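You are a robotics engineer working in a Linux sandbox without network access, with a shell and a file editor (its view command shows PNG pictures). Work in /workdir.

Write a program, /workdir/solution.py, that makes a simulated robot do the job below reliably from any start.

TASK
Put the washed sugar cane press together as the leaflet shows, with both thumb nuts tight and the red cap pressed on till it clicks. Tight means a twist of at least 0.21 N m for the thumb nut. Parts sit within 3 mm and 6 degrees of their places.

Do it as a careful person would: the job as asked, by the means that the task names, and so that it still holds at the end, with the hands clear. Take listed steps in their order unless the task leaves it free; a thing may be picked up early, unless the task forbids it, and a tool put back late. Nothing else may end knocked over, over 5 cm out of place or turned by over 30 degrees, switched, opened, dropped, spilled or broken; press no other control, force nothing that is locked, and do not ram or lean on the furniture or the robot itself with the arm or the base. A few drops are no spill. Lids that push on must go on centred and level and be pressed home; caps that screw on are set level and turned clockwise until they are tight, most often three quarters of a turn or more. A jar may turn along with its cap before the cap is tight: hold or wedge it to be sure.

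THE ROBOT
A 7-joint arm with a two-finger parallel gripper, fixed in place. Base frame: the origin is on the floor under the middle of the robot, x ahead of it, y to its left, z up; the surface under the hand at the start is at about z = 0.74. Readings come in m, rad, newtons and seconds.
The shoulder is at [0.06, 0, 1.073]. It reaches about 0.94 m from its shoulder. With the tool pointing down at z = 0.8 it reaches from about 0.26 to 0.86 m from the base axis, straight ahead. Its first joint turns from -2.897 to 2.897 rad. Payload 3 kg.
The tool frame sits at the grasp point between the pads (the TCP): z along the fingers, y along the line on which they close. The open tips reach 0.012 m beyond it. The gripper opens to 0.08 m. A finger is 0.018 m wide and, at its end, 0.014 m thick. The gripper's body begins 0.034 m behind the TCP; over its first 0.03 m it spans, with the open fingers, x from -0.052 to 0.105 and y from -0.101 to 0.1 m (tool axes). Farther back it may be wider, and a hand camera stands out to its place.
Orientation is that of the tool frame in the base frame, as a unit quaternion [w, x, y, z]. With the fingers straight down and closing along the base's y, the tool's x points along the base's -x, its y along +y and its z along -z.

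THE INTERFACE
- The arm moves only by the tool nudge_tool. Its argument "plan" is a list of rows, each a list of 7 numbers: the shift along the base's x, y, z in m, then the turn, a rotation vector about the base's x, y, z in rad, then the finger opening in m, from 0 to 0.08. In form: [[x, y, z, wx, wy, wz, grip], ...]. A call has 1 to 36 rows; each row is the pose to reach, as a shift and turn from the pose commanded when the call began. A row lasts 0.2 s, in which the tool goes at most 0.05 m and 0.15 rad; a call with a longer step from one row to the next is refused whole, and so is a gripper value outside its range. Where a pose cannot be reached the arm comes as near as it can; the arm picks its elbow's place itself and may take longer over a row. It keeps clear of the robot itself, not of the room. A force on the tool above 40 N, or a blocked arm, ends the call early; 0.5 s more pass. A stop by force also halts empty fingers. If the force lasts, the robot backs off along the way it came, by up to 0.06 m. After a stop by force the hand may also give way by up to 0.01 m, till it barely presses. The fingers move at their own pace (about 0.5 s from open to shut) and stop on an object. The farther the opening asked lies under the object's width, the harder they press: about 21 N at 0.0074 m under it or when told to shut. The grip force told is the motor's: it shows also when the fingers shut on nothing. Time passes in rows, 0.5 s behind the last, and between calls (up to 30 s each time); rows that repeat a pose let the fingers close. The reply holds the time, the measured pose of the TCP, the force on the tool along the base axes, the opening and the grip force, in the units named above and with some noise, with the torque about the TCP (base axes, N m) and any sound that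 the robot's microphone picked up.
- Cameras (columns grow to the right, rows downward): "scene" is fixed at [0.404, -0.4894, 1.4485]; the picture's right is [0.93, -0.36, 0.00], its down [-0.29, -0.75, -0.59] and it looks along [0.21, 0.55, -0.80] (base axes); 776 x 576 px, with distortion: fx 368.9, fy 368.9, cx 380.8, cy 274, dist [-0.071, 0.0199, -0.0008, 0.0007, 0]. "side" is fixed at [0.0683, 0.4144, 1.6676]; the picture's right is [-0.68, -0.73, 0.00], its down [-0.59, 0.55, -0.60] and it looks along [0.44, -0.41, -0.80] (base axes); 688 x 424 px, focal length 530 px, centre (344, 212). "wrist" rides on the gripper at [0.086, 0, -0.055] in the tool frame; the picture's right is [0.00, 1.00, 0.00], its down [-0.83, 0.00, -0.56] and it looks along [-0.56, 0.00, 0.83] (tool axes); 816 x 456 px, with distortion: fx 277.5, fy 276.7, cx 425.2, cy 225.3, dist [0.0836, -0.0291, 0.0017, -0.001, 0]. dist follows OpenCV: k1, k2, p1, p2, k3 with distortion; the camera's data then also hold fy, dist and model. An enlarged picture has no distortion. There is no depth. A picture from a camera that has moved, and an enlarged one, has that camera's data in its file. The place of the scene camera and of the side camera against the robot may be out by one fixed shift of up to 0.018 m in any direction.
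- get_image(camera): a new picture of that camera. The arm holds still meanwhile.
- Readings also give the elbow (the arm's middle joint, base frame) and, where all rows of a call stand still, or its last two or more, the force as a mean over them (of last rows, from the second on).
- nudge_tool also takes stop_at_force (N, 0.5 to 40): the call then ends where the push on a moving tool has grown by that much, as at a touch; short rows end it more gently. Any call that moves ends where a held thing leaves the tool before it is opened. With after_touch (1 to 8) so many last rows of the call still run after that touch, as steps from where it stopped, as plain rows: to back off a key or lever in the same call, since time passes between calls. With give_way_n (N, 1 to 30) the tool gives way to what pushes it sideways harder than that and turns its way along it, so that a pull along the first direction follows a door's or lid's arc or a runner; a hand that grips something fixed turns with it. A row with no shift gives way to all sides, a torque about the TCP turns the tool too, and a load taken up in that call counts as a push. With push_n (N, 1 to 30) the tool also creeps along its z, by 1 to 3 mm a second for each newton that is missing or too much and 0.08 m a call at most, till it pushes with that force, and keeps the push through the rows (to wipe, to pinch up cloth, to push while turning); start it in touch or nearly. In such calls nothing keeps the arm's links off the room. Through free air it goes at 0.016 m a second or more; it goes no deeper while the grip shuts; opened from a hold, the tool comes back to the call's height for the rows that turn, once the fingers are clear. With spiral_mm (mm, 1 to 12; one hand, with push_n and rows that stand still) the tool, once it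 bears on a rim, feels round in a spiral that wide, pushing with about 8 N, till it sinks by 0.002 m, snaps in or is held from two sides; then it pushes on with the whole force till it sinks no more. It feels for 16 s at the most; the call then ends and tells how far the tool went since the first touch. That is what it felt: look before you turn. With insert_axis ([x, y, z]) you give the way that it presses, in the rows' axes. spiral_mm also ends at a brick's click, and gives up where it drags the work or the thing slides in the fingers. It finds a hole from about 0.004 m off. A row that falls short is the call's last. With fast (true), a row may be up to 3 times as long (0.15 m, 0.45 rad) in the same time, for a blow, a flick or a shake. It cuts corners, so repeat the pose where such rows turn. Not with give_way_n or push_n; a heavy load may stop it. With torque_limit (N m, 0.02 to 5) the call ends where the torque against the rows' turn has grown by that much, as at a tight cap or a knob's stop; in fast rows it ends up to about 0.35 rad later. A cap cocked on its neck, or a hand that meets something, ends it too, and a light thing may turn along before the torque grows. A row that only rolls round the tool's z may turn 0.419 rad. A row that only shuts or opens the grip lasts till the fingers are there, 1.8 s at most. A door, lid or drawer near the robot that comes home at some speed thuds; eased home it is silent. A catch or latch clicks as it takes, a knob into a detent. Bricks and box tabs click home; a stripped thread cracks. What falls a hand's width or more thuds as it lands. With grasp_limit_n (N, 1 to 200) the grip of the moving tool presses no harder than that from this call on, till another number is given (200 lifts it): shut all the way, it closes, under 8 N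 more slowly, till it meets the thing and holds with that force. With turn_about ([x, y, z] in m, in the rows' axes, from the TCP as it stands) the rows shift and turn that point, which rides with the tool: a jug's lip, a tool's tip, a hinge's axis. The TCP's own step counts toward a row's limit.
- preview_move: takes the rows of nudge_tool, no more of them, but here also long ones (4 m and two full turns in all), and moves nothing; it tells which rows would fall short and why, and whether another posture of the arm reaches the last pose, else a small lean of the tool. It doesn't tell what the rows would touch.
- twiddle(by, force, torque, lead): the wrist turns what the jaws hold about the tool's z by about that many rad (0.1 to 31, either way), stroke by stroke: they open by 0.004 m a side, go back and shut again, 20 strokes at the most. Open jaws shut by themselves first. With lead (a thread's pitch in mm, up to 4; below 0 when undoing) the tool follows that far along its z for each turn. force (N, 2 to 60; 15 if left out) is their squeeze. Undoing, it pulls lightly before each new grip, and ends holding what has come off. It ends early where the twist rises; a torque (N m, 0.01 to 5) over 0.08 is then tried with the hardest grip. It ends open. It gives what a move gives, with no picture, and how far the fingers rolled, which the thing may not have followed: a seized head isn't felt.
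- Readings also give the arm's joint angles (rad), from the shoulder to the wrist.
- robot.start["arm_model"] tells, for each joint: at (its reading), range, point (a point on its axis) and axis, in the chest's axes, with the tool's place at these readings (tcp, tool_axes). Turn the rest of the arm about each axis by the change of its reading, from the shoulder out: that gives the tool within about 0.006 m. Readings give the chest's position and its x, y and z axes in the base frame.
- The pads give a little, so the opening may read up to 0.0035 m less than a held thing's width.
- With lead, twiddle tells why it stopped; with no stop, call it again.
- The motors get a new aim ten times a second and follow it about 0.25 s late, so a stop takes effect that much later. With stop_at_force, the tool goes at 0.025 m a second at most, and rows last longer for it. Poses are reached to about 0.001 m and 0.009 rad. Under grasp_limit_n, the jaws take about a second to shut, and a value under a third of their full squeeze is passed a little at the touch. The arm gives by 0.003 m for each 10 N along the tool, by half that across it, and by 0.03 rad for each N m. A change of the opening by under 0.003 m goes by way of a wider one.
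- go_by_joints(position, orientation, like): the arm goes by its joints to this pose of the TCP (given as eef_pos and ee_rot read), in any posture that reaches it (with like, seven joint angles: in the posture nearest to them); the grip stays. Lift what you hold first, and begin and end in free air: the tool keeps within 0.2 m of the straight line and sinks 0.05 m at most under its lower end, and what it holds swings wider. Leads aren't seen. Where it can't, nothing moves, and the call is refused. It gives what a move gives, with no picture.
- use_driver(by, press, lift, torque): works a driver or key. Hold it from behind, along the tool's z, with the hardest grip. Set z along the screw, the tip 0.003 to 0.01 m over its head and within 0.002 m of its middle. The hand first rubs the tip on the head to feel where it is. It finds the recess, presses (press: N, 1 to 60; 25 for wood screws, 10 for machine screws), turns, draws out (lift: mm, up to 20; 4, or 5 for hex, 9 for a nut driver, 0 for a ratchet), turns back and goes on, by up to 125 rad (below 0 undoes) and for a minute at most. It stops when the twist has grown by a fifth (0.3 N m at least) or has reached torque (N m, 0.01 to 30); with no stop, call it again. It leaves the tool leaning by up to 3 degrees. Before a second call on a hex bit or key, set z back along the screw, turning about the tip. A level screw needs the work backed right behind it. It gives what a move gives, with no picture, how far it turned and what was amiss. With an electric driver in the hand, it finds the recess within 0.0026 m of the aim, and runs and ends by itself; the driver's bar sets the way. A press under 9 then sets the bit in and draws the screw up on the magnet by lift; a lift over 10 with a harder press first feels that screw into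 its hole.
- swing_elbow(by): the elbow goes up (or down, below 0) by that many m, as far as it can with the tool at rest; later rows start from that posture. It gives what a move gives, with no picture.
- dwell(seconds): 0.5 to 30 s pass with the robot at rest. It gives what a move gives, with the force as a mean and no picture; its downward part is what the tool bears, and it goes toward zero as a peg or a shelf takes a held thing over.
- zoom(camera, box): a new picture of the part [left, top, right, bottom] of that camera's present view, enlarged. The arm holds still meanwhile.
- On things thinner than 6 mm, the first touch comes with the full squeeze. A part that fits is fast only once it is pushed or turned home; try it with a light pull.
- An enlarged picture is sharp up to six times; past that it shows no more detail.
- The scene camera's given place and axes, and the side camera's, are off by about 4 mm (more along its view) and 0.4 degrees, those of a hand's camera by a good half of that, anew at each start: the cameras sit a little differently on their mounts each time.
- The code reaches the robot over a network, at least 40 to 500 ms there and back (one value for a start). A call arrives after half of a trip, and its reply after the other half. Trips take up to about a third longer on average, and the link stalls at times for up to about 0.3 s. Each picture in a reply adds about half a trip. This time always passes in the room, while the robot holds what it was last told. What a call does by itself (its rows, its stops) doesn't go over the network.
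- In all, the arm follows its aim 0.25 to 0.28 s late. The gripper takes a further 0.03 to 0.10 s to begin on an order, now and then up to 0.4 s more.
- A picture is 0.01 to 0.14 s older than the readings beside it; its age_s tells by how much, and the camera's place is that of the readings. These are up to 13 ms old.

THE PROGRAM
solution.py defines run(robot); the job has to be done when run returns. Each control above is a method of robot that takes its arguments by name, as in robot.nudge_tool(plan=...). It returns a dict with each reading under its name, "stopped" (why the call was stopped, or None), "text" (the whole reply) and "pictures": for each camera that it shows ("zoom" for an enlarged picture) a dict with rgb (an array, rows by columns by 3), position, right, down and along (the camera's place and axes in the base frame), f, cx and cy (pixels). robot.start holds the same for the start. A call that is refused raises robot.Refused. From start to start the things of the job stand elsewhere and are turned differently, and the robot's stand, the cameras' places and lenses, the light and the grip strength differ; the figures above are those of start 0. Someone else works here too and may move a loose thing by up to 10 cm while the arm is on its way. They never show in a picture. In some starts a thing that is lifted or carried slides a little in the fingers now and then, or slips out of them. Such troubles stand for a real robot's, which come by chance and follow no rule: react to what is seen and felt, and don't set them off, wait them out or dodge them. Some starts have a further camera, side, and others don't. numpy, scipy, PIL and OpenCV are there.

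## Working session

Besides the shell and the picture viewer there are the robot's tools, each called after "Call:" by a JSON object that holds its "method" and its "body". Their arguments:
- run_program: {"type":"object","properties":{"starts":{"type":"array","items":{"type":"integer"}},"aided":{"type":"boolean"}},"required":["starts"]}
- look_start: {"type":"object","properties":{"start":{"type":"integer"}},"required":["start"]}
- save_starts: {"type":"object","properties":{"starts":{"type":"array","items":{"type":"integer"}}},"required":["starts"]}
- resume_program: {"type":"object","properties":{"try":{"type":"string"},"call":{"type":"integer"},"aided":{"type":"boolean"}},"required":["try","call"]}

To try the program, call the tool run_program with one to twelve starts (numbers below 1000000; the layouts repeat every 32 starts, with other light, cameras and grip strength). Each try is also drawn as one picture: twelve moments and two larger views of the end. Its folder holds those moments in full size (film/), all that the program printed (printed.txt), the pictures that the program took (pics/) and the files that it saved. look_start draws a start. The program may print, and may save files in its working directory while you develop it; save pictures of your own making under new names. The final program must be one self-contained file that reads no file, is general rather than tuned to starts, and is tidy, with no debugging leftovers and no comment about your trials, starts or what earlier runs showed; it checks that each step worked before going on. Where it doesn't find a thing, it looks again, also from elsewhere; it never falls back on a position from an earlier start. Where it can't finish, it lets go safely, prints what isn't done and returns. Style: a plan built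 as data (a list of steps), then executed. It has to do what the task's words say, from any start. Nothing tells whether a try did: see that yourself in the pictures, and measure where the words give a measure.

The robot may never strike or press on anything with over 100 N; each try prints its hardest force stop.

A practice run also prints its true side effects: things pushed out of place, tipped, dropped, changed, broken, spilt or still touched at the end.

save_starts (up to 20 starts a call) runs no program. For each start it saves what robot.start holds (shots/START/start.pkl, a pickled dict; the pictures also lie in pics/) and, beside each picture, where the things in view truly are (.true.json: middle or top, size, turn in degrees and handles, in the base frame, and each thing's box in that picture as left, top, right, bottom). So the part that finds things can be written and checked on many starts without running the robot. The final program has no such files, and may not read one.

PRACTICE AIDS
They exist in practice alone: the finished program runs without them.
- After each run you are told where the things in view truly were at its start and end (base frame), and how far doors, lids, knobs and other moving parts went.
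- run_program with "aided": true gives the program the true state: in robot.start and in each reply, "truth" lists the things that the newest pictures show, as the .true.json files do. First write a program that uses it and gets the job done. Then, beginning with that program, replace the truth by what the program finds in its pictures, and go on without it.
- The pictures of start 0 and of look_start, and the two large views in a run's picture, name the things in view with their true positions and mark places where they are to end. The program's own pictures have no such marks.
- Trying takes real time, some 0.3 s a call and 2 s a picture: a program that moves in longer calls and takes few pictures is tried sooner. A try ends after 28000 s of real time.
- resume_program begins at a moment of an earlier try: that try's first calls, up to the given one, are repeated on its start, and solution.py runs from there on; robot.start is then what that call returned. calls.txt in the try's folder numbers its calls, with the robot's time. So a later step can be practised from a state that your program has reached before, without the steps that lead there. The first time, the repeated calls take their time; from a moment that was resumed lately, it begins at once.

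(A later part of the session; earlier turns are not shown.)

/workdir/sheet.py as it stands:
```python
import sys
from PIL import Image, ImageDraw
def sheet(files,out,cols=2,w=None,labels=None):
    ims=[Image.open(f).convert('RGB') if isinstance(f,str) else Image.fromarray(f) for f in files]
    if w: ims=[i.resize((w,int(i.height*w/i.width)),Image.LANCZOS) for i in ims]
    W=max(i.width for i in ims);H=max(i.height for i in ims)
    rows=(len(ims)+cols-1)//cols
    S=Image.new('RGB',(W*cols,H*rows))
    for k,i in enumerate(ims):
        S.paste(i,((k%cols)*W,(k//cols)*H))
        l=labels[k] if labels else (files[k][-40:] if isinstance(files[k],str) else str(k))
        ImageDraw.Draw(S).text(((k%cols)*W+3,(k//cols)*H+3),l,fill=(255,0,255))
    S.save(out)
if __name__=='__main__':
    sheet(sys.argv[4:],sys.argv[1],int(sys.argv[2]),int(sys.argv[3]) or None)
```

Call:
{"method": "run_program", "body": {"starts": [0,1,2,3,5,7,9,10,11,12,14,15]}}

```text
start 0: the program crashed; ended at 1249 s after 401 calls; force stops 0; side effects: none; picture: runs/015_start0/film.png
truly, at the start (base frame, m): juice strainer middle [0.532, -0.346, 0.751], turned -131.0 degrees; bronze bushing middle [0.7, 0.006, 0.751], turned -61.0 degrees; bronze bushing middle [0.558, -0.432, 0.751], turned -84.0 degrees; bronze bushing middle [0.39, -0.034, 0.751], turned 98.0 degrees; short roller middle [0.385, 0.284, 0.793], turned -67.0 degrees; short roller middle [0.832, 0.341, 0.762], turned 70.0 degrees; long roller middle [0.731, 0.094, 0.802], turned -6.0 degrees; top plate middle [0.546, 0.226, 0.746], turned -85.0 degrees; gear middle [0.446, -0.219, 0.747], turned -126.0 degrees; gear middle [0.715, -0.128, 0.747], turned -83.0 degrees; gear middle [0.561, -0.206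, 0.747], turned 155.0 degrees; crank middle [0.475, 0.212, 0.771], turned -87.0 degrees; thumb nut middle [0.395, 0.103, 0.746], turned 48.0 degrees; thumb nut middle [0.49, -0.075, 0.746], turned -147.0 degrees; crank cap middle [0.437, -0.351, 0.748], turned 73.0 degrees
truly, at the end (base frame, m): juice strainer middle [0.541, -0.02, 0.792], turned -131.0 degrees; bronze bushing middle [0.594, -0.02, 0.793], turned -30.0 degrees; bronze bushing middle [0.627, -0.056, 0.793], turned 18.0 degrees; bronze bushing middle [0.626, 0.015, 0.793], turned 124.0 degrees; short roller middle [0.626, 0.015, 0.839], turned -94.0 degrees; short roller middle [0.627, -0.056, 0.839], turned 33.0 degrees; long roller middle [0.594, -0.02, 0.848], turned 29.0 degrees; top plate middle [0.61, -0.02, 0.867], turned -90.0 degrees; gear middle [0.627, -0.056, 0.88], turned 159.0 degrees; gear middle [0.594, -0.019, 0.88], turned -150.0 degrees; gear middle [0.626, 0.015, 0.88], turned 141.0 degrees; crank middle [0.552, -0.043, 0.916], turned -151.0 degrees; thumb nut middle [0.61, 0.068, 0.879], turned -5.0 degrees; thumb nut middle [0.61, -0.108, 0.879], turned -1.0 degrees; crank cap middle [0.437, -0.351, 0.748], turned 73.0 degrees; leaflet middle [0.889, -0.099, 0.873], turned -85.0 degrees
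short roller: the short roller did not go in
crank: the crank does not sit in its place
crank: no crank was found
crank: no crank was found
too many troubles

start 1: the program ran to its end; ended at 1021 s after 322 calls; force stops 0; side effects: none; picture: runs/015_start1/film.png
truly, at the start (base frame, m): juice strainer middle [0.666, -0.039, 0.751], turned -176.0 degrees; bronze bushing middle [0.803, 0.311, 0.751], turned 78.0 degrees; bronze bushing middle [0.503, 0.21, 0.751], turned -119.0 degrees; bronze bushing middle [0.355, 0.316, 0.751], turned 30.0 degrees; short roller middle [0.051, 0.625, 0.793], turned 124.0 degrees; short roller middle [0.293, 0.293, 0.793], turned 138.0 degrees; long roller middle [0.477, 0.556, 0.802], turned -146.0 degrees; top plate middle [0.103, 0.461, 0.746], turned 138.0 degrees; gear middle [0.558, 0.433, 0.747], turned 111.0 degrees; gear middle [0.654, 0.238, 0.747], turned 178.0 degrees; gear middle [0.569, 0.136, 0.747], turned 29.0 degrees; crank middle [0.225, 0.53, 0.771], turned 122.0 degrees; thumb nut middle [0.717, 0.097, 0.746], turned -60.0 degrees; thumb nut middle [0.424, 0.14, 0.746], turned -5.0 degrees; crank cap middle [0.479, 0.094, 0.748], turned -33.0 degrees
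truly, at the end (base frame, m): juice strainer middle [0.431, 0.332, 0.792], turned -161.0 degrees; bronze bushing middle [0.518, 0.368, 0.793], turned -155.0 degrees; bronze bushing middle [0.467, 0.419, 0.793], turned -96.0 degrees; bronze bushing middle [0.469, 0.371, 0.793], turned 70.0 degrees; short roller middle [0.518, 0.368, 0.839], turned 60.0 degrees; short roller middle [0.467, 0.419, 0.839], turned 180.0 degrees; long roller middle [0.469, 0.371, 0.849], turned -108.0 degrees; top plate middle [0.48, 0.382, 0.867], turned -45.0 degrees; gear middle [0.518, 0.368, 0.88], turned 54.0 degrees; gear middle [0.469, 0.371, 0.88], turned -167.0 degrees; gear middle [0.467, 0.419, 0.88], turned 66.0 degrees; crank middle [0.454, 0.325, 0.916], turned -108.0 degrees; thumb nut middle [0.543, 0.32, 0.879], turned -75.0 degrees; thumb nut middle [0.418, 0.444, 0.879], turned -16.0 degrees; crank cap middle [0.469, 0.37, 0.91], turned -43.0 degrees; leaflet middle [0.694, 0.571, 0.873], turned -43.0 degrees
gear: the gear is not where it was seen

start 2: the program ran to its end; ended at 945 s after 310 calls; force stops 0; side effects: none; picture: runs/015_start2/film.png
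truly, at the start (base frame, m): juice strainer middle [0.596, 0.09, 0.751], turned -123.0 degrees; bronze bushing middle [0.304, -0.045, 0.751], turned 116.0 degrees; bronze bushing middle [0.638, -0.012, 0.751], turned 152.0 degrees; bronze bushing middle [0.59, 0.157, 0.751], turned 83.0 degrees; short roller middle [0.661, 0.501, 0.793], turned -50.0 degrees; short roller middle [0.637, 0.375, 0.793], turned -103.0 degrees; long roller middle [0.371, 0.499, 0.802], turned -84.0 degrees; top plate middle [0.443, 0.47, 0.746], turned -90.0 degrees; gear middle [0.58, -0.116, 0.747], turned 143.0 degrees; gear middle [0.454, -0.17, 0.747], turned -30.0 degrees; gear middle [0.355, 0.121, 0.747], turned 40.0 degrees; crank middle [0.336, 0.33, 0.771], turned 170.0 degrees; thumb nut middle [0.524, 0.083, 0.746], turned -36.0 degrees; thumb nut middle [0.429, 0.03, 0.746], turned -122.0 degrees; crank cap middle [0.73, -0.116, 0.748], turned 53.0 degrees
truly, at the end (base frame, m): juice strainer middle [0.44, 0.231, 0.792], turned 117.0 degrees; bronze bushing middle [0.526, 0.194, 0.793], turned -153.0 degrees; bronze bushing middle [0.526, 0.266, 0.793], turned -166.0 degrees; bronze bushing middle [0.494, 0.23, 0.793], turned -128.0 degrees; short roller middle [0.527, 0.194, 0.839], turned -61.0 degrees; short roller middle [0.526, 0.266, 0.839], turned -79.0 degrees; long roller middle [0.494, 0.23, 0.849], turned -95.0 degrees; top plate middle [0.51, 0.23, 0.867], turned -90.0 degrees; gear middle [0.526, 0.266, 0.88], turned 155.0 degrees; gear middle [0.527, 0.194, 0.88], turned 53.0 degrees; gear middle [0.494, 0.23, 0.88], turned -41.0 degrees; crank middle [0.451, 0.209, 0.916], turned -154.0 degrees; thumb nut middle [0.51, 0.142, 0.879], turned -163.0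 degrees; thumb nut middle [0.51, 0.318, 0.879], turned -57.0 degrees; crank cap middle [0.494, 0.23, 0.91], turned 122.0 degrees; leaflet middle [0.793, 0.141, 0.873], turned -86.0 degrees

start 3: the program ran to its end; ended at 949 s after 346 calls; force stops 0; side effects: none; picture: runs/015_start3/film.png
truly, at the start (base frame, m): juice strainer middle [0.726, 0.096, 0.751], turned -155.0 degrees; bronze bushing middle [0.677, -0.013, 0.751], turned -166.0 degrees; bronze bushing middle [0.784, 0.335, 0.751], turned 22.0 degrees; bronze bushing middle [0.701, 0.314, 0.751], turned 44.0 degrees; short roller middle [0.381, 0.302, 0.793], turned -103.0 degrees; short roller middle [0.482, 0.688, 0.793], turned -166.0 degrees; long roller middle [0.232, 0.391, 0.802], turned -164.0 degrees; top plate middle [0.316, 0.502, 0.746], turned -42.0 degrees; gear middle [0.82, 0.202, 0.747], turned -105.0 degrees; gear middle [0.647, 0.16, 0.747], turned 34.0 degrees; gear middle [0.516, 0.525, 0.747], turned -170.0 degrees; crank middle [0.242, 0.472, 0.771], turned -45.0 degrees; thumb nut middle [0.549, 0.116, 0.746], turned 48.0 degrees; thumb nut middle [0.447, 0.243, 0.746], turned 93.0 degrees; crank cap middle [0.618, 0.066, 0.748], turned -107.0 degrees; roller holder middle [0.361, 0.615, 0.75], turned -45.0 degrees
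truly, at the end (base frame, m): juice strainer middle [0.502, 0.333, 0.792], turned -165.0 degrees; bronze bushing middle [0.538, 0.419, 0.793], turned -93.0 degrees; bronze bushing middle [0.588, 0.368, 0.793], turned 101.0 degrees; bronze bushing middle [0.54, 0.371, 0.793], turned -17.0 degrees; short roller middle [0.538, 0.419, 0.839], turned -46.0 degrees; short roller middle [0.588, 0.368, 0.839], turned -177.0 degrees; long roller middle [0.54, 0.371, 0.849], turned -159.0 degrees; top plate middle [0.551, 0.382, 0.867], turned -45.0 degrees; gear middle [0.588, 0.368, 0.88], turned -111.0 degrees; gear middle [0.54, 0.371, 0.88], turned 26.0 degrees; gear middle [0.538, 0.419, 0.88], turned 80.0 degrees; crank middle [0.531, 0.324, 0.916], turned -101.0 degrees; thumb nut middle [0.614, 0.32, 0.879], turned 119.0 degrees; thumb nut middle [0.489, 0.444, 0.879], turned -164.0 degrees; crank cap middle [0.54, 0.371, 0.91], turned -137.0 degrees; leaflet middle [0.787, 0.557, 0.873], turned -42.0 degrees
gear: the fingers did not close on the gear

start 5: the program ran to its end; ended at 1137 s after 376 calls; force stops 0; side effects: none; picture: runs/015_start5/film.png
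truly, at the start (base frame, m): juice strainer middle [0.487, -0.146, 0.751], turned 137.0 degrees; bronze bushing middle [0.615, -0.381, 0.751], turned 167.0 degrees; bronze bushing middle [0.559, -0.469, 0.751], turned 68.0 degrees; bronze bushing middle [0.485, -0.374, 0.751], turned 93.0 degrees; short roller middle [0.466, 0.209, 0.793], turned -39.0 degrees; short roller middle [0.555, 0.348, 0.793], turned -126.0 degrees; long roller middle [0.495, -0.012, 0.802], turned 47.0 degrees; top plate middle [0.654, 0.197, 0.746], turned -91.0 degrees; gear middle [0.83, -0.165, 0.747], turned 53.0 degrees; gear middle [0.817, -0.424, 0.747], turned 165.0 degrees; gear middle [0.646, -0.238, 0.747], turned 42.0 degrees; crank middle [0.557, 0.202, 0.771], turned -77.0 degrees; thumb nut middle [0.586, -0.131, 0.746], turned 164.0 degrees; thumb nut middle [0.771, -0.499, 0.746], turned 39.0 degrees; crank cap middle [0.565, -0.371, 0.748], turned -71.0 degrees
truly, at the end (base frame, m): juice strainer middle [0.64, -0.07, 0.792], turned -179.0 degrees; bronze bushing middle [0.694, -0.07, 0.793], turned -155.0 degrees; bronze bushing middle [0.726, -0.106, 0.793], turned 114.0 degrees; bronze bushing middle [0.727, -0.034, 0.793], turned 161.0 degrees; short roller middle [0.727, -0.034, 0.839], turned -29.0 degrees; short roller middle [0.726, -0.107, 0.839], turned -133.0 degrees; long roller middle [0.695, -0.07, 0.849], turned 98.0 degrees; top plate middle [0.71, -0.07, 0.867], turned -90.0 degrees; gear middle [0.695, -0.07, 0.88], turned -18.0 degrees; gear middle [0.726, -0.107, 0.88], turned 53.0 degrees; gear middle [0.727, -0.034, 0.88], turned 37.0 degrees; crank middle [0.657, -0.099, 0.916], turned -142.0 degrees; thumb nut middle [0.71, 0.018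, 0.879], turned 135.0 degrees; thumb nut middle [0.71, -0.158, 0.879], turned -117.0 degrees; crank cap middle [0.696, -0.069, 0.91], turned -91.0 degrees; leaflet middle [1.002, -0.011, 0.873], turned -89.0 degrees
strainer: the fingers did not close on the strainer

start 7: the program ran to its end; ended at 957 s after 314 calls; force stops 0; side effects: none; picture: runs/015_start7/film.png
truly, at the start (base frame, m): juice strainer middle [0.681, 0.191, 0.751], turned -177.0 degrees; bronze bushing middle [0.458, 0.499, 0.751], turned -42.0 degrees; bronze bushing middle [0.646, 0.453, 0.751], turned 176.0 degrees; bronze bushing middle [0.444, 0.401, 0.751], turned 7.0 degrees; short roller middle [0.262, 0.781, 0.793], turned 48.0 degrees; short roller middle [0.315, 0.726, 0.793], turned 82.0 degrees; long roller middle [0.345, 0.644, 0.802], turned -18.0 degrees; top plate middle [0.097, 0.675, 0.746], turned 134.0 degrees; gear middle [0.562, 0.117, 0.747], turned -143.0 degrees; gear middle [0.536, 0.235, 0.747], turned -108.0 degrees; gear middle [0.39, 0.17, 0.747], turned -64.0 degrees; crank middle [-0.009, 0.626, 0.771], turned -144.0 degrees; thumb nut middle [0.343, 0.27, 0.746], turned 80.0 degrees; thumb nut middle [0.202, 0.438, 0.746], turned 90.0 degrees; crank cap middle [0.246, 0.402, 0.748], turned -112.0 degrees
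truly, at the end (base frame, m): juice strainer middle [0.29, 0.474, 0.792], turned 173.0 degrees; bronze bushing middle [0.328, 0.512, 0.793], turned -167.0 degrees; bronze bushing middle [0.377, 0.509, 0.793], turned -121.0 degrees; bronze bushing middle [0.326, 0.56, 0.793], turned 1.0 degrees; short roller middle [0.377, 0.509, 0.839], turned 32.0 degrees; short roller middle [0.326, 0.56, 0.839], turned 106.0 degrees; long roller middle [0.328, 0.512, 0.849], turned -98.0 degrees; top plate middle [0.34, 0.523, 0.867], turned -45.0 degrees; gear middle [0.377, 0.509, 0.88], turned -22.0 degrees; gear middle [0.328, 0.512, 0.88], turned -33.0 degrees; gear middle [0.326, 0.56, 0.88], turned -9.0 degrees; crank middle [0.32, 0.465, 0.916], turned -100.0 degrees; thumb nut middle [0.402, 0.461, 0.879], turned 64.0 degrees; thumb nut middle [0.277, 0.585, 0.879], turned 136.0 degrees; crank cap middle [0.328, 0.513, 0.91], turned -103.0 degrees; leaflet middle [0.53, 0.74, 0.873], turned -42.0 degrees

start 9: the program ran to its end; ended at 1101 s after 354 calls; force stops 0; side effects: none; picture: runs/015_start9/film.png
truly, at the start (base frame, m): juice strainer middle [0.538, -0.172, 0.751], turned -68.0 degrees; bronze bushing middle [0.853, -0.114, 0.751], turned 116.0 degrees; bronze bushing middle [0.523, -0.005, 0.751], turned 56.0 degrees; bronze bushing middle [0.766, -0.18, 0.751], turned -2.0 degrees; short roller middle [0.495, 0.09, 0.793], turned -170.0 degrees; short roller middle [0.823, 0.45, 0.793], turned 3.0 degrees; long roller middle [0.84, 0.236, 0.802], turned 33.0 degrees; top plate middle [0.612, 0.328, 0.746], turned -92.0 degrees; gear middle [0.481, -0.293, 0.747], turned -129.0 degrees; gear middle [0.676, -0.19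, 0.747], turned -111.0 degrees; gear middle [0.799, 0.071, 0.747], turned -172.0 degrees; crank middle [0.503, 0.28, 0.771], turned 128.0 degrees; thumb nut middle [0.746, -0.239, 0.746], turned -7.0 degrees; thumb nut middle [0.876, -0.296, 0.746], turned -1.0 degrees; crank cap middle [0.658, -0.379, 0.748], turned -48.0 degrees
truly, at the end (base frame, m): juice strainer middle [0.64, -0.02, 0.792], turned -89.0 degrees; bronze bushing middle [0.726, -0.056, 0.793], turned -171.0 degrees; bronze bushing middle [0.727, 0.016, 0.793], turned 159.0 degrees; bronze bushing middle [0.694, -0.02, 0.793], turned 26.0 degrees; short roller middle [0.727, 0.015, 0.839], turned -122.0 degrees; short roller middle [0.726, -0.057, 0.839], turned 46.0 degrees; long roller middle [0.694, -0.02, 0.849], turned 100.0 degrees; top plate middle [0.71, -0.02, 0.867], turned -90.0 degrees; gear middle [0.726, -0.057, 0.88], turned -8.0 degrees; gear middle [0.727, 0.015, 0.88], turned -116.0 degrees; gear middle [0.694, -0.021, 0.88], turned -16.0 degrees; crank middle [0.657, -0.052, 0.916], turned -140.0 degrees; thumb nut middle [0.71, 0.068, 0.879], turned -19.0 degrees; thumb nut middle [0.71, -0.108, 0.879], turned 13.0 degrees; crank cap middle [0.694, -0.021, 0.91], turned -58.0 degrees; leaflet middle [1.002, -0.012, 0.873], turned -91.0 degrees
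bushing: the bushing slipped out of the fingers

start 10: the program ran to its end; ended at 1091 s after 362 calls; force stops 0; side effects: none; picture: runs/015_start10/film.png
truly, at the start (base frame, m): juice strainer middle [0.452, 0.132, 0.751], turned 38.0 degrees; bronze bushing middle [0.723, 0.23, 0.751], turned 27.0 degrees; bronze bushing middle [0.631, -0.115, 0.751], turned -22.0 degrees; bronze bushing middle [0.541, -0.015, 0.751], turned 128.0 degrees; short roller middle [0.287, 0.308, 0.793], turned 3.0 degrees; short roller middle [0.424, 0.452, 0.762], turned 53.0 degrees; long roller middle [0.369, 0.249, 0.802], turned 2.0 degrees; top plate middle [0.188, 0.48, 0.746], turned -60.0 degrees; gear middle [0.662, 0.179, 0.747], turned 161.0 degrees; gear middle [0.808, -0.058, 0.747], turned 123.0 degrees; gear middle [0.708, 0.024, 0.747], turned -25.0 degrees; crank middle [0.159, 0.337, 0.771], turned -22.0 degrees; thumb nut middle [0.624, -0.028, 0.746], turned -144.0 degrees; thumb nut middle [0.608, 0.135, 0.746], turned 146.0 degrees; crank cap middle [0.643, 0.059, 0.748], turned -106.0 degrees
truly, at the end (base frame, m): juice strainer middle [0.431, 0.262, 0.792], turned 4.0 degrees; bronze bushing middle [0.47, 0.3, 0.793], turned 51.0 degrees; bronze bushing middle [0.518, 0.298, 0.793], turned 97.0 degrees; bronze bushing middle [0.467, 0.349, 0.793], turned -161.0 degrees; short roller middle [0.467, 0.348, 0.839], turned 29.0 degrees; short roller middle [0.518, 0.298, 0.839], turned 45.0 degrees; long roller middle [0.47, 0.3, 0.849], turned 69.0 degrees; top plate middle [0.481, 0.311, 0.867], turned -45.0 degrees; gear middle [0.47, 0.301, 0.88], turned 123.0 degrees; gear middle [0.518, 0.298, 0.88], turned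 -141.0 degrees; gear middle [0.467, 0.348, 0.88], turned 83.0 degrees; crank middle [0.454, 0.255, 0.916], turned -110.0 degrees; thumb nut middle [0.543, 0.249, 0.879], turned -118.0 degrees; thumb nut middle [0.418, 0.374, 0.879], turned -179.0 degrees; crank cap middle [0.47, 0.301, 0.91], turned -96.0 degrees; leaflet middle [0.636, 0.548, 0.873], turned -52.0 degrees
bushing: the fingers did not close on the bushing
bushing: the fingers did not close on the bushing

start 11: the program crashed; ended at 420 s after 184 calls; force stops 0; side effects: none; picture: runs/015_start11/film.png
truly, at the start (base frame, m): juice strainer middle [0.714, 0.233, 0.751], turned -39.0 degrees; bronze bushing middle [0.327, 0.158, 0.751], turned -72.0 degrees; bronze bushing middle [0.624, 0.269, 0.751], turned 164.0 degrees; bronze bushing middle [0.558, 0.26, 0.751], turned -44.0 degrees; short roller middle [0.213, 0.362, 0.793], turned 55.0 degrees; short roller middle [0.316, 0.522, 0.764], turned -166.0 degrees; long roller middle [0.225, 0.732, 0.802], turned -138.0 degrees; top plate middle [0.494, 0.464, 0.746], turned 145.0 degrees; gear middle [0.554, 0.175, 0.747], turned 41.0 degrees; gear middle [0.734, 0.061, 0.747], turned -36.0 degrees; gear middle [0.507, 0.032, 0.747], turned 157.0 degrees; crank middle [0.113, 0.521, 0.771], turned 106.0 degrees; thumb nut middle [0.244, 0.233, 0.746], turned -109.0 degrees; thumb nut middle [0.451, 0.125, 0.746], turned 107.0 degrees; crank cap middle [0.636, 0.102, 0.748], turned -88.0 degrees
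truly, at the end (base frame, m): juice strainer middle [0.36, 0.332, 0.792], turned -59.0 degrees; bronze bushing middle [0.448, 0.368, 0.793], turned -1.0 degrees; bronze bushing middle [0.397, 0.419, 0.793], turned -167.0 degrees; bronze bushing middle [0.399, 0.37, 0.793], turned -75.0 degrees; short roller middle [0.397, 0.419, 0.839], turned 55.0 degrees; short roller middle [0.316, 0.522, 0.764], turned -166.0 degrees; long roller middle [0.225, 0.732, 0.802], turned -138.0 degrees; top plate middle [0.494, 0.464, 0.746], turned 145.0 degrees; gear middle [0.554, 0.175, 0.747], turned 41.0 degrees; gear middle [0.734, 0.061, 0.747], turned -36.0 degrees; gear middle [0.507, 0.032, 0.747], turned 157.0 degrees; crank middle [0.113, 0.521, 0.771], turned 106.0 degrees; thumb nut middle [0.244, 0.233, 0.746], turned -109.0 degrees; thumb nut middle [0.451, 0.125, 0.746], turned 107.0 degrees; crank cap middle [0.636, 0.102, 0.748], turned -88.0 degrees; paper cup carton middle [0.962, 0.297, 0.825], turned -48.0 degrees
bushing: the fingers did not close on the bushing
short roller: the hand finds no way to grip the short roller
short roller: the hand finds no way to grip the short roller
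short roller: the hand finds no way to grip the short roller
too many troubles

start 12: the program ran to its end; ended at 1122 s after 389 calls; force stops 0; side effects: none; picture: runs/015_start12/film.png
truly, at the start (base frame, m): juice strainer middle [0.578, 0.166, 0.751], turned -122.0 degrees; bronze bushing middle [0.651, 0.302, 0.751], turned 172.0 degrees; bronze bushing middle [0.479, 0.21, 0.751], turned -111.0 degrees; bronze bushing middle [0.347, 0.2, 0.751], turned 168.0 degrees; short roller middle [0.402, 0.719, 0.793], turned -126.0 degrees; short roller middle [0.256, 0.444, 0.793], turned -158.0 degrees; long roller middle [0.26, 0.793, 0.762], turned 147.0 degrees; top plate middle [0.133, 0.571, 0.746], turned -23.0 degrees; gear middle [0.734, 0.213, 0.747], turned 27.0 degrees; gear middle [0.42, 0.149, 0.747], turned -8.0 degrees; gear middle [0.873, 0.112, 0.747], turned 82.0 degrees; crank middle [0.314, 0.32, 0.771], turned -103.0 degrees; thumb nut middle [0.607, 0.344, 0.746], turned 31.0 degrees; thumb nut middle [0.716, 0.086, 0.746], turned -42.0 degrees; crank cap middle [0.65, 0.193, 0.748], turned -58.0 degrees
truly, at the end (base frame, m): juice strainer middle [0.431, 0.333, 0.792], turned -136.0 degrees; bronze bushing middle [0.467, 0.419, 0.793], turned 152.0 degrees; bronze bushing middle [0.47, 0.371, 0.793], turned -77.0 degrees; bronze bushing middle [0.518, 0.368, 0.793], turned -124.0 degrees; short roller middle [0.518, 0.368, 0.839], turned -120.0 degrees; short roller middle [0.467, 0.42, 0.839], turned -145.0 degrees; long roller middle [0.469, 0.371, 0.849], turned 71.0 degrees; top plate middle [0.481, 0.382, 0.867], turned -45.0 degrees; gear middle [0.467, 0.419, 0.88], turned 96.0 degrees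; gear middle [0.469, 0.371, 0.88], turned 72.0 degrees; gear middle [0.518, 0.368, 0.88], turned -126.0 degrees; crank middle [0.454, 0.325, 0.916], turned -109.0 degrees; thumb nut middle [0.543, 0.32, 0.879], turned -99.0 degrees; thumb nut middle [0.418, 0.444, 0.879], turned -58.0 degrees; crank cap middle [0.469, 0.37, 0.91], turned -47.0 degrees; leaflet middle [0.729, 0.513, 0.873], turned -34.0 degrees
strainer: the fingers did not close on the strainer

start 14: the program crashed; ended at 1019 s after 360 calls; force stops 0; side effects: none; picture: runs/015_start14/film.png
truly, at the start (base frame, m): juice strainer middle [0.647, 0.493, 0.751], turned -4.0 degrees; bronze bushing middle [0.482, 0.217, 0.751], turned -32.0 degrees; bronze bushing middle [0.501, 0.312, 0.751], turned 48.0 degrees; bronze bushing middle [0.824, 0.182, 0.751], turned -126.0 degrees; short roller middle [0.57, 0.628, 0.793], turned -96.0 degrees; short roller middle [0.244, 0.454, 0.793], turned 103.0 degrees; long roller middle [0.345, 0.362, 0.802], turned -33.0 degrees; top plate middle [0.24, 0.666, 0.746], turned -45.0 degrees; gear middle [0.662, 0.209, 0.747], turned 98.0 degrees; gear middle [0.571, 0.278, 0.747], turned -16.0 degrees; gear middle [0.852, 0.32, 0.747], turned -73.0 degrees; crank middle [0.19, 0.562, 0.771], turned -63.0 degrees; thumb nut middle [0.631, 0.117, 0.746], turned 114.0 degrees; thumb nut middle [0.699, 0.435, 0.746], turned 109.0 degrees; crank cap middle [0.664, 0.346, 0.748], turned -133.0 degrees
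truly, at the end (base frame, m): juice strainer middle [0.467, 0.438, 0.792], turned 36.0 degrees; bronze bushing middle [0.502, 0.525, 0.793], turned 5.0 degrees; bronze bushing middle [0.505, 0.476, 0.793], turned 71.0 degrees; bronze bushing middle [0.554, 0.474, 0.793], turned -33.0 degrees; short roller middle [0.554, 0.474, 0.839], turned 124.0 degrees; short roller middle [0.502, 0.525, 0.839], turned 83.0 degrees; long roller middle [0.506, 0.476, 0.849], turned 11.0 degrees; top plate middle [0.516, 0.488, 0.867], turned -45.0 degrees; gear middle [0.502, 0.525, 0.88], turned 137.0 degrees; gear middle [0.506, 0.476, 0.88], turned -51.0 degrees; gear middle [0.554, 0.474, 0.88], turned -56.0 degrees; crank middle [0.49, 0.43, 0.916], turned -109.0 degrees; thumb nut middle [0.578, 0.426, 0.879], turned 99.0 degrees; thumb nut middle [0.454, 0.55, 0.879], turned 104.0 degrees; crank cap middle [0.664, 0.346, 0.748], turned -133.0 degrees; leaflet middle [0.677, 0.744, 0.873], turned -45.0 degrees
crank: the crank does not sit in its place
crank: no crank was found
crank: no crank was found
crank: no crank was found
too many troubles

start 15: the program crashed; ended at 1094 s after 364 calls; force stops 0; side effects: none; picture: runs/015_start15/film.png
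truly, at the start (base frame, m): juice strainer middle [0.556, -0.231, 0.751], turned 3.0 degrees; bronze bushing middle [0.728, -0.167, 0.751], turned 100.0 degrees; bronze bushing middle [0.571, -0.331, 0.751], turned -84.0 degrees; bronze bushing middle [0.62, -0.371, 0.751], turned 128.0 degrees; short roller middle [0.442, -0.014, 0.793], turned 24.0 degrees; short roller middle [0.824, 0.212, 0.762], turned 95.0 degrees; long roller middle [0.725, 0.036, 0.802], turned -2.0 degrees; top plate middle [0.566, 0.238, 0.746], turned -81.0 degrees; gear middle [0.51, -0.445, 0.747], turned 80.0 degrees; gear middle [0.742, -0.352, 0.747], turned 49.0 degrees; gear middle [0.43, -0.123, 0.747], turned -157.0 degrees; crank middle [0.451, 0.202, 0.771], turned 132.0 degrees; thumb nut middle [0.367, -0.21, 0.746], turned -179.0 degrees; thumb nut middle [0.558, -0.554, 0.746], turned -121.0 degrees; crank cap middle [0.369, -0.287, 0.748], turned 121.0 degrees
truly, at the end (base frame, m): juice strainer middle [0.541, -0.07, 0.792], turned -87.0 degrees; bronze bushing middle [0.594, -0.07, 0.793], turned 119.0 degrees; bronze bushing middle [0.626, -0.106, 0.793], turned -103.0 degrees; bronze bushing middle [0.626, -0.034, 0.793], turned -172.0 degrees; short roller middle [0.626, -0.034, 0.839], turned 53.0 degrees; short roller middle [0.626, -0.106, 0.839], turned -170.0 degrees; long roller middle [0.594, -0.07, 0.849], turned 30.0 degrees; top plate middle [0.61, -0.07, 0.867], turned -90.0 degrees; gear middle [0.626, -0.106, 0.88], turned -171.0 degrees; gear middle [0.626, -0.034, 0.88], turned 111.0 degrees; gear middle [0.594, -0.07, 0.88], turned -150.0 degrees; crank middle [0.552, -0.094, 0.916], turned -150.0 degrees; thumb nut middle [0.61, 0.018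, 0.879], turned 157.0 degrees; thumb nut middle [0.61, -0.158, 0.879], turned -36.0 degrees; crank cap middle [0.369, -0.287, 0.748], turned 121.0 degrees; leaflet middle [0.908, -0.149, 0.873], turned -93.0 degrees
bushing: the bushing slipped out of the fingers
crank: the crank does not sit in its place
crank: no crank was found
crank: no crank was found
too many troubles
```

```bash
cd /workdir
for s in 0 14 15; do echo == $s; grep -B14 -m1 "TROUBLE the crank does" runs/015_start$s/log.txt | cut -c1-220; done; grep -h "check" runs/015_start*/log.txt | awk '{print $3}' | sort -n | head -20 | tr '\n' ' '
```

```text
== 0
   #347 t1143 nu 16 stop_=6 (471.8 260.7 14.6 roll 40.5 lean 0.2,0.2) w45.9 F-0,1,0.1 T0.00,-0.03,-0.01 q0.5,0.0,-0.7 
   #348 t1144 nu 3 (472.1 260.7 14.8 roll 40.6 lean 0.1,0.2) w27.6 F1,-0,-1.1 T0.08,-0.01,-0.02 q0.5,0.0,-0.7 
 askew -3.03
   #349 t1148 nu 17 (594.3 -19.2 199.5 roll 9.2 lean 0.3,0.0) w27.6 F1,0,-0.4 T0.02,-0.03,0.02 q0.2,-0.2,-0.2 
  fit54 hold 0.93 d [2.54, 0.04, -1.56] rot [0.0, 0.8, -0.6] 
   #351 t1150 nu 3 (596.7 -18.7 187.3 roll 8.1 lean 0.6,-0.7) w27.6 F-0,1,-0.9 T-0.01,-0.04,0.02 q0.2,-0.2,-0.2 
   #352 t1154 nu 15 stop_=8 (595.6 -18.7 165.7 roll 8.1 lean 0.6,-0.5) w27.6 F-3,1,1.3 T0.02,-0.02,0.02 q0.2,-0.2,-0.2 
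 height 152.43 151.3
   #353 t1155 nu 3 (595.4 -18.4 165.8 roll 11.3 lean 0.8,-0.6) w27.6 F-2,-2,-1.1 T-0.04,-0.01,0.01 q0.2,-0.2,-0.3 
   #354 t1157 nu 6 stop_=8 (595.5 -18.7 162.0 roll 11.3 lean 0.8,-0.6) w27.6 F-1,-1,0.3 T-0.01,-0.01,-0.03 q0.2,-0.2,-0.3 stopped in row 5: force
 height 148.72 147
   #355 t1158 nu 2 (596.8 -18.0 162.1 roll 11.2 lean 0.8,-0.6) w35.1 F0,-1,0.2 T-0.03,-0.01,0.00 q0.2,-0.2,-0.3 
   #356 t1160 nu 3 (595.9 -18.1 196.2 roll 11.2 lean 0.8,-0.6) w35.1 F0,0,-0.8 T0.01,-0.01,0.00 q0.2,-0.2,-0.2 
  fit55 check 0.83 d [-0.91, -0.51, 2.86] rot [-0.1, -1.2, -2.2] 
TROUBLE the crank does not sit in its place
== 14
   #285 t876 nu 3 (503.8 475.4 186.9 roll 39.3 lean 0.2,-0.4) w27.2 F-0,0,0.5 T0.06,0.01,-0.03 q0.6,0.3,-0.6 
   #286 t877 nu 2 (505.3 476.8 186.7 roll 39.3 lean 0.2,-0.4) w27.2 F-0,0,-1.0 T0.01,-0.05,0.01 q0.6,0.3,-0.6 
   #287 t878 nu 2 (506.4 476.4 186.5 roll 39.4 lean 0.2,-0.4) w27.2 F0,1,-0.7 T0.05,-0.05,0.00 q0.6,0.3,-0.6 
   #288 t879 nu 2 (505.5 476.9 186.3 roll 39.3 lean 0.2,-0.4) w27.2 F-1,0,-0.5 T0.02,-0.03,0.01 q0.6,0.3,-0.6 
   #289 t880 nu 2 (506.1 475.7 186.5 roll 39.4 lean 0.2,-0.4) w27.2 F-0,0,-1.0 T0.03,0.00,0.01 q0.6,0.3,-0.6 
   #290 t884 nu 15 stop_=8 (506.8 475.7 165.4 roll 39.5 lean 0.2,-0.4) w27.2 F-2,0,-0.1 T0.03,0.01,-0.01 q0.6,0.3,-0.6 
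 height 152.31 151.3
   #291 t885 nu 5 (506.6 475.3 165.4 roll 49.3 lean 0.2,-0.1) w27.2 F-0,-0,-2.5 T0.10,0.00,-0.04 q0.5,0.3,-0.7 
   #292 t887 nu 6 stop_=8 (506.7 475.7 161.0 roll 49.2 lean 0.3,0.0) w27.2 F-1,-0,0.0 T0.01,0.06,-0.03 q0.5,0.3,-0.7 stopped in row 6: force
 height 147.91 147
   #293 t888 nu 2 (506.6 475.7 160.9 roll 49.2 lean 0.3,0.0) w34.4 F-1,0,-0.4 T-0.01,0.00,0.01 q0.5,0.3,-0.7 
   #294 t890 nu 3 (507.6 475.7 194.7 roll 49.3 lean 0.3,0.0) w34.4 F-0,0,-0.4 T-0.03,-0.03,0.00 q0.5,0.3,-0.7 
   skew [0.11, 0.0, 0.5]
  fit50 check 0.81 d [-0.36, -1.43, 2.7] rot [1.6, -1.5, -3.3] 
TROUBLE the crank does not sit in its place
== 15
   #310 t989 nu 3 (594.6 -70.0 187.3 roll 56.0 lean 0.3,0.4) w26.9 F-0,-0,-0.7 T0.01,-0.03,0.00 q-0.3,0.2,-1.0 
   #311 t990 nu 2 (593.8 -71.2 187.1 roll 56.2 lean 0.3,0.4) w26.9 F0,0,-0.7 T0.04,-0.05,-0.02 q-0.3,0.2,-1.0 
   #312 t992 nu 2 (593.8 -71.1 187.0 roll 56.2 lean 0.3,0.4) w26.9 F0,-1,-0.8 T0.02,-0.04,-0.01 q-0.3,0.2,-1.0 
   #313 t993 nu 2 (595.0 -69.7 187.8 roll 56.0 lean 0.3,0.4) w26.9 F-0,0,-0.7 T0.04,-0.07,-0.03 q-0.3,0.2,-1.0 
   #314 t994 nu 2 (595.0 -70.8 187.5 roll 56.1 lean 0.3,0.4) w26.9 F-1,-1,-0.8 T-0.01,-0.06,0.04 q-0.3,0.2,-1.0 
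   #315 t998 nu 15 stop_=8 (594.6 -70.7 166.2 roll 56.1 lean 0.3,0.4) w26.9 F0,-1,-0.6 T0.04,-0.05,-0.01 q-0.3,0.2,-0.9 
 height 152.39 151.3
   #316 t999 nu 3 (594.7 -70.5 165.8 roll 58.5 lean 0.4,0.8) w26.9 F0,-0,-0.9 T0.04,-0.05,0.02 q-0.3,0.2,-1.0 
   #317 t1001 nu 6 stop_=8 (594.9 -70.7 161.3 roll 58.9 lean 0.2,0.4) w26.9 F-2,1,6.8 T0.00,-0.04,0.00 q-0.3,0.2,-1.0 
 height 147.49 147
   #318 t1002 nu 2 (594.7 -70.6 161.3 roll 58.7 lean 0.3,0.6) w34.0 F1,-0,0.1 T-0.02,0.00,0.02 q-0.3,0.2,-1.0 
   #319 t1004 nu 3 (594.4 -71.2 194.6 roll 58.8 lean 0.4,0.5) w34.0 F0,0,0.4 T0.04,-0.01,0.00 q-0.3,0.2,-1.0 
   skew [0.1, -0.35, 0.07]
  fit53 check 0.83 d [-0.54, -1.31, 3.18] rot [1.4, -2.3, -0.1] 
TROUBLE the crank does not sit in its place
0.73 0.75 0.76 0.76 0.77 0.77 0.77 0.78 0.78 0.79 0.79 0.79 0.80 0.80 0.80 0.80 0.80 0.80 0.80 0.80 
```

```bash
cd /workdir && for s in 1 3 5 9 10 11 12 15; do echo == $s; grep -B9 "TROUBLE" runs/015_start$s/log.txt | head -32 | grep -v "^--" | cut -c1-200 | head -11; done
```

```text
== 1
   #193 t762 nu 16 (543.4 321.0 180.7 roll 10.9 lean 0.0,-0.0) w41.7 F0,-0,0.5 T-0.04,-0.01,-0.01 q0.6,-0.0,-0.2 
   skew [-0.02, -0.43, -0.39]
  fit32 check 0.92 d [0.98, -0.1, -1.25] rot [0.3, 0.6, 0.0] 
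STEP 10 gear (-16.1, 0.0) after call 194 real 970
   #195 t765 nu 8 (498.0 397.0 197.7 roll -0.2 lean 0.0,0.1) w79.9 F0,0,0.3 T0.03,0.03,0.02 q0.7,0.0,0.0 
  fit33 shaft 0.92 d [0.39, -0.57, 0.2] rot [0.0, 0.0, -11.6] 
 grip gear (654.3 238.3 14.0 roll 81.1 lean 0.0,-0.0) [0.0, 0.0, 14.0] 71 1.02 False
   #197 t769 nu 14 (652.9 238.0 145.0 roll 80.9 lean -0.1,0.2) w70.6 F0,-0,0.1 T0.03,0.02,0.01 q0.3,0.1,-1.4 
  fit34 inspect 0.14 d [-4.21, 12.23, 0.0] rot [0.0, 0.0, 23.8] (650.1 250.5 0.0 yaw 81.8 tilt 0.0)
TROUBLE the gear is not where it was seen
== 3
 grip gear (819.6 201.1 14.0 roll 45.3 lean 0.0,-0.0) [0.0, 0.0, 14.0] 71 2.97 False
   #214 t713 nu 17 (820.0 201.3 145.9 roll 45.3 lean -0.3,0.1) w71.0 F0,-0,0.7 T0.00,-0.01,-0.02 q0.2,0.2,-0.7 
   skew [-0.0, 0.23, -0.24]
  fit40 inspect 0.85 d [0.44, 0.26, 0.0] rot [0.0, 0.0, 0.1] (820.1 201.4 0.0 yaw 45.3 tilt 0.0)
 grip gear (820.1 201.4 14.0 roll 45.4 lean 0.0,-0.0) [0.0, 0.0, 14.0] 71 3.09 False
   #216 t715 nu 5 (820.1 202.0 29.6 roll 45.2 lean -0.3,0.1) w71.0 F0,-0,-0.3 T-0.01,0.03,-0.02 q0.2,0.2,-0.7 
   #217 t717 nu 4 stop_=6 (819.4 202.1 14.0 roll 45.2 lean -0.3,0.1) w71.0 F-0,1,-0.8 T0.03,-0.02,0.00 q0.2,0.2,-0.7 
   #218 t718 nu 3 (819.4 202.2 14.2 roll 45.2 lean -0.3,0.1) w0.0 F0,-0,0.4 T0.02,-0.04,0.00 q0.2,0.2,-0.7 
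   #219 t720 nu 3 (819.5 202.2 14.2 roll 45.2 lean -0.3,0.1) w70.8 F0,-0,0.6 T-0.03,-0.01,0.01 q0.2,0.2,-0.7 
TROUBLE the fingers did not close on the gear
== 5
 grip strainer (486.1 -145.4 24.5 roll 58.7 lean 0.0,-0.0) [0.0, 0.0, 24.5] 60 1.02 False
   #31 t95 nu 18 (486.3 -145.7 146.7 roll 58.8 lean 0.2,-0.1) w60.0 F-0,-1,0.4 T0.01,0.02,-0.01 q-0.9,0.5,-1.0 
  fit1 inspect 0.98 d [0.41, -1.29, 0.0] rot [0.0, 0.0, 0.0] (486.5 -146.7 0.0 yaw -0.2 tilt 0.0)
 grip strainer (486.5 -146.7 24.5 roll 58.8 lean 0.0,-0.0) [0.0, 0.0, 24.5] 60 1.02 False
   #33 t98 nu 5 (484.9 -148.1 38.4 roll 59.1 lean 0.1,-0.1) w60.0 F0,-0,0.2 T0.02,0.00,-0.01 q-0.7,0.3,-0.7 
   #34 t99 nu 2 (487.0 -146.3 38.4 roll 58.8 lean 0.1,-0.1) w60.0 F-1,-0,-0.2 T0.03,-0.02,-0.04 q-0.7,0.3,-0.7 
   #35 t100 nu 4 stop_=6 (488.0 -145.7 23.3 roll 58.7 lean 0.1,-0.1) w60.0 F-0,-0,-0.6 T0.00,-0.02,0.00 q-0.7,0.3,-0.7 
   #36 t102 nu 3 (488.0 -145.7 23.4 roll 58.7 lean 0.1,-0.1) w0.0 F0,-1,-1.0 T0.02,-0.03,-0.03 q-0.7,0.3,-0.7 
   #37 t104 nu 3 (488.0 -145.7 23.4 roll 58.7 lean 0.1,-0.1) w60.1 F1,-0,0.6 T-0.02,0.01,0.00 q-0.7,0.3,-0.7 
TROUBLE the fingers did not close on the strainer
== 9
   #47 t128 nu 18 (766.0 -180.5 146.8 roll 104.4 lean 0.3,-0.0) w46.0 F-1,0,-0.7 T-0.01,-0.03,0.00 q-0.5,0.4,-1.7 
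   skew [-0.27, -0.16, -0.19]
  fit4 inspect 0.92 d [-0.66, -0.38, 0.0] rot [0.0, 0.0, -0.0] (764.7 -180.2 0.0 yaw 0.2 tilt 0.0)
 grip bushing (764.7 -180.2 27.5 roll 104.5 lean 0.0,0.0) [0.0, 0.0, 27.5] 46 1.2 False
   #49 t130 nu 5 (765.6 -180.8 36.7 roll 104.5 lean 0.3,-0.0) w46.0 F-0,-1,0.4 T0.00,-0.02,0.01 q-0.5,0.3,-1.7 
   #50 t132 nu 2 (764.0 -180.3 38.1 roll 104.4 lean 0.3,-0.0) w46.0 F0,0,0.4 T0.02,0.01,-0.05 q-0.5,0.3,-1.7 
   #51 t133 nu 3 stop_=6 (765.0 -180.0 26.5 roll 104.4 lean 0.3,-0.0) w46.0 F-1,0,-0.7 T-0.02,-0.02,-0.02 q-0.5,0.3,-1.7 
   #52 t135 nu 3 (764.8 -179.9 26.9 roll 104.4 lean 0.3,-0.0) w26.7 F0,0,0.1 T0.02,-0.04,-0.02 q-0.5,0.3,-1.7 
   #53 t137 nu 15 (753.9 -150.6 173.2 roll 94.7 lean 0.3,-0.2) w0.0 F0,2,3.1 T-0.15,0.05,-0.01 q-0.5,0.3,-1.5 stopped in row 7: the held thing left the tool
TROUBLE the bushing slipped out of the fingers
== 10
   #78 t175 nu 18 (621.9 -26.1 145.5 roll 47.4 lean 0.1,-0.2) w45.8 F1,0,-0.5 T0.03,-0.03,-0.02 q0.0,-0.1,-0.9 
   skew [-0.09, 0.02, 0.43]
  fit10 inspect 0.63 d [-4.09, -4.03, 0.0] rot [0.0, 0.0, 0.0] (619.3 -30.3 0.0 yaw 45.0 tilt 0.0)
 grip bushing (619.3 -30.3 27.5 roll 48.1 lean 0.0,-0.0) [0.0, 0.0, 27.5] 46 1.02 False
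   #80 t177 nu 5 (618.7 -29.7 39.8 roll 47.8 lean 0.1,-0.2) w45.8 F0,0,0.0 T0.00,0.04,0.00 q0.0,-0.1,-0.9 
   #81 t178 nu 2 (619.8 -30.5 40.0 roll 47.9 lean 0.1,-0.2) w45.8 F-0,-1,-0.1 T-0.01,0.01,-0.01 q0.0,-0.1,-0.9 
   #82 t180 nu 4 stop_=6 (620.0 -30.5 25.9 roll 47.9 lean 0.1,-0.2) w45.8 F-0,0,0.1 T-0.01,0.00,0.01 q-0.0,-0.0,-0.9 
   #83 t181 nu 3 (619.9 -30.5 25.9 roll 47.9 lean 0.1,-0.2) w0.2 F0,0,0.1 T0.01,0.07,0.00 q-0.0,-0.0,-0.9 
   #84 t183 nu 3 (619.9 -30.5 25.9 roll 47.9 lean 0.1,-0.2) w46.4 F-0,0,-0.5 T-0.03,-0.06,-0.06 q-0.0,-0.0,-0.9 
TROUBLE the fingers did not close on the bushing
  found carton 1033,227; leaflet 561,491 L; holder 266,576; plate 188,480; crank 115,356; gear 808,-57; gear 707,24; gear 661,179; cap 643,59; bushing 631,-113; nut 624,-27; nut 608,135; short r 287,3
== 11
   #46 t123 nu 18 (557.3 258.7 146.5 roll 107.4 lean -0.1,-0.2) w46.0 F0,-0,-1.2 T0.00,0.05,0.02 q0.2,0.3,-1.8 
   skew [-0.06, 0.37, -0.11]
  fit4 inspect 0.94 d [0.24, 1.26, 0.0] rot [0.0, 0.0, -0.0] (557.5 259.8 0.0 yaw 44.7 tilt 0.0)
 grip bushing (557.5 259.8 27.5 roll 107.1 lean 0.0,0.0) [0.0, 0.0, 27.5] 46 1.26 False
   #48 t125 nu 5 (556.9 259.0 37.9 roll 107.3 lean 0.0,0.0) w46.0 F-1,0,-0.5 T-0.01,0.01,-0.01 q0.3,0.2,-1.7 
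   #49 t126 nu 2 (558.1 259.8 38.2 roll 107.3 lean 0.0,0.0) w46.0 F-0,0,0.4 T-0.02,0.01,0.05 q0.3,0.2,-1.7 
   #50 t128 nu 3 stop_=6 (558.0 259.7 27.0 roll 107.3 lean 0.0,0.0) w46.0 F-0,-0,0.4 T-0.05,-0.03,0.00 q0.3,0.2,-1.7 
   #51 t129 nu 3 (558.0 259.7 27.2 roll 107.3 lean 0.0,0.0) w0.0 F1,0,-1.0 T-0.01,-0.04,-0.03 q0.3,0.2,-1.7 
   #52 t131 nu 3 (558.0 259.7 27.2 roll 107.3 lean 0.0,0.0) w46.3 F1,0,-0.3 T-0.01,0.01,0.00 q0.3,0.2,-1.7 
TROUBLE the fingers did not close on the bushing
   #140 t301 nu 2 (396.2 419.3 145.3 roll 63.6 lean -0.4,0.2) w21.2 F0,-0,0.8 T0.00,0.00,-0.02 q0.6,0.3,-1.0 
== 12
   #32 t103 nu 15 (581.2 165.1 146.7 roll 57.5 lean -0.1,-0.0) w59.9 F0,-0,0.6 T-0.01,0.02,0.00 q0.2,0.1,-1.0 
   skew [-0.26, -0.14, 0.04]
  fit1 inspect 0.98 d [-1.72, 0.37, 0.0] rot [0.0, 0.0, -0.0] (578.3 166.4 0.0 yaw 45.0 tilt 0.0)
 grip strainer (578.3 166.4 24.5 roll 67.2 lean 0.0,-0.0) [0.0, 0.0, 24.5] 60 1.14 False
   #34 t106 nu 7 (579.1 166.1 146.9 roll 67.3 lean -0.1,-0.2) w59.9 F-0,0,-0.2 T-0.03,0.00,0.01 q0.1,0.2,-1.1 
   #35 t108 nu 5 (578.2 166.4 38.8 roll 67.3 lean -0.1,-0.2) w59.9 F0,1,-0.6 T0.01,0.01,-0.01 q0.2,0.1,-1.1 
   #36 t110 nu 4 stop_=6 (578.7 166.5 25.0 roll 67.3 lean -0.1,-0.2) w59.9 F-0,-0,-0.2 T0.02,0.05,0.02 q0.2,0.1,-1.1 
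   #37 t111 nu 3 (578.8 166.2 24.9 roll 67.3 lean -0.1,-0.2) w0.0 F0,0,0.1 T0.01,0.01,0.01 q0.2,0.1,-1.1 
   #38 t114 nu 3 (578.8 166.2 24.9 roll 67.3 lean -0.1,-0.2) w60.4 F-0,-1,0.2 T0.02,0.01,0.01 q0.2,0.1,-1.1 
TROUBLE the fingers did not close on the strainer
== 15
STEP 2 bushing (16.3, 36.0) after call 59 real 272
 grip bushing (571.9 -330.7 27.5 roll 32.9 lean 0.0,-0.0) [0.0, 0.0, 27.5] 46 1.09 False
   #60 t149 nu 15 (571.2 -330.5 146.5 roll 33.1 lean -0.2,-0.1) w46.1 F0,0,-0.6 T-0.02,-0.01,-0.01 q-0.5,-0.1,-0.6 
  fit7 inspect 0.92 d [-0.19, -0.38, 0.0] rot [0.0, 0.0, -0.0] (571.7 -331.1 0.0 yaw 0.1 tilt 0.0)
 grip bushing (571.7 -331.1 27.5 roll 33.0 lean 0.0,-0.0) [0.0, 0.0, 27.5] 46 1.09 False
   #62 t151 nu 5 (571.8 -331.6 38.1 roll 33.3 lean -0.1,-0.1) w46.1 F-0,0,0.3 T-0.01,0.01,0.02 q-0.5,-0.1,-0.6 
   #63 t152 nu 3 stop_=6 (572.1 -331.1 27.6 roll 33.2 lean -0.1,-0.1) w46.1 F0,-1,0.1 T0.02,0.01,-0.02 q-0.5,-0.0,-0.6 
   #64 t154 nu 3 (572.0 -331.0 27.5 roll 33.2 lean -0.2,-0.1) w26.8 F-0,-1,-0.8 T-0.01,-0.01,-0.01 q-0.5,-0.0,-0.6 
   #65 t157 nu 16 (617.0 -89.4 169.1 roll 65.6 lean 0.1,-0.2) w0.0 F2,4,-3.5 T-0.34,0.21,0.03 q-0.3,0.2,-1.1 heard: thud | stopped in row 13: the held thing left the tool
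TROUBLE the bushing slipped out of the fingers
   #315 t998 nu 15 stop_=8 (594.6 -70.7 166.2 roll 56.1 lean 0.3,0.4) w26.9 F0,-1,-0.6 T0.04,-0.05,-0.01 q-0.3,0.2,-0.9 
```

```bash
cd /workdir && for s in 9 15; do grep -A40 "TROUBLE the bushing slipped" runs/015_start$s/log.txt | grep -v "^   #\|skew" | cut -c1-420 | head -8; done; python3 sheet.py tmp/a.png 2 800 runs/015_start9/trouble1_wrist.jpg runs/015_start9/trouble1_scene.jpg runs/015_start15/trouble1_wrist.jpg runs/015_start15/trouble1_scene.jpg
```

```text
TROUBLE the bushing slipped out of the fingers
  found carton 1042,-469; leaflet 909,-8 L; holder 738,279; plate 610,326; crank 531,241; gear 481,-293; gear 675,-190; gear 798,70; cap 658,-379; bushing 522,-6; bushing 853,-113; bushing 773,-179; nut 745,-239; nut 877,-295; short r 493,87; short r 820,449; long ro 838,236
 grip bushing (773.2 -179.6 27.5 roll 104.3 lean 0.0,0.0) [0.0, 0.0, 27.5] 46 1.2 False
  fit5 inspect 0.93 d [-0.86, -0.37, 0.0] rot [0.0, 0.0, -0.0] (772.3 -179.9 0.0 yaw 0.2 tilt 0.0)
 grip bushing (772.3 -179.9 27.5 roll 104.3 lean 0.0,0.0) [0.0, 0.0, 27.5] 46 1.2 False
  fit6 hold 0.90 d [0.22, 0.12, -0.11] rot [-0.0, 0.4, -0.0] 
   kept [-0.0, 0.0, -0.07]
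 height 42.06 42
TROUBLE the bushing slipped out of the fingers
  found carton 941,-519; leaflet 816,-147 L; holder 706,197; plate 566,238; crank 482,166; gear 430,-123; gear 510,-445; gear 742,-351; cap 369,-287; bushing 592,-210; bushing 620,-370; nut 366,-211; nut 558,-553; short r 770,208 L; short r 442,-14; long ro 725,35
 grip bushing (620.7 -370.6 27.5 roll 43.5 lean 0.0,-0.0) [0.0, 0.0, 27.5] 46 1.02 False
  fit8 inspect 0.94 d [0.18, -0.77, 0.0] rot [0.0, 0.0, -0.0] (620.9 -371.3 0.0 yaw 0.1 tilt 0.0)
 grip bushing (620.9 -371.3 27.5 roll 43.6 lean 0.0,-0.0) [0.0, 0.0, 27.5] 46 1.02 False
  fit9 hold 0.92 d [0.63, -0.11, 0.01] rot [0.0, 0.3, -0.0] 
   kept [-0.0, -0.0, 0.37]
 height 41.63 42
```

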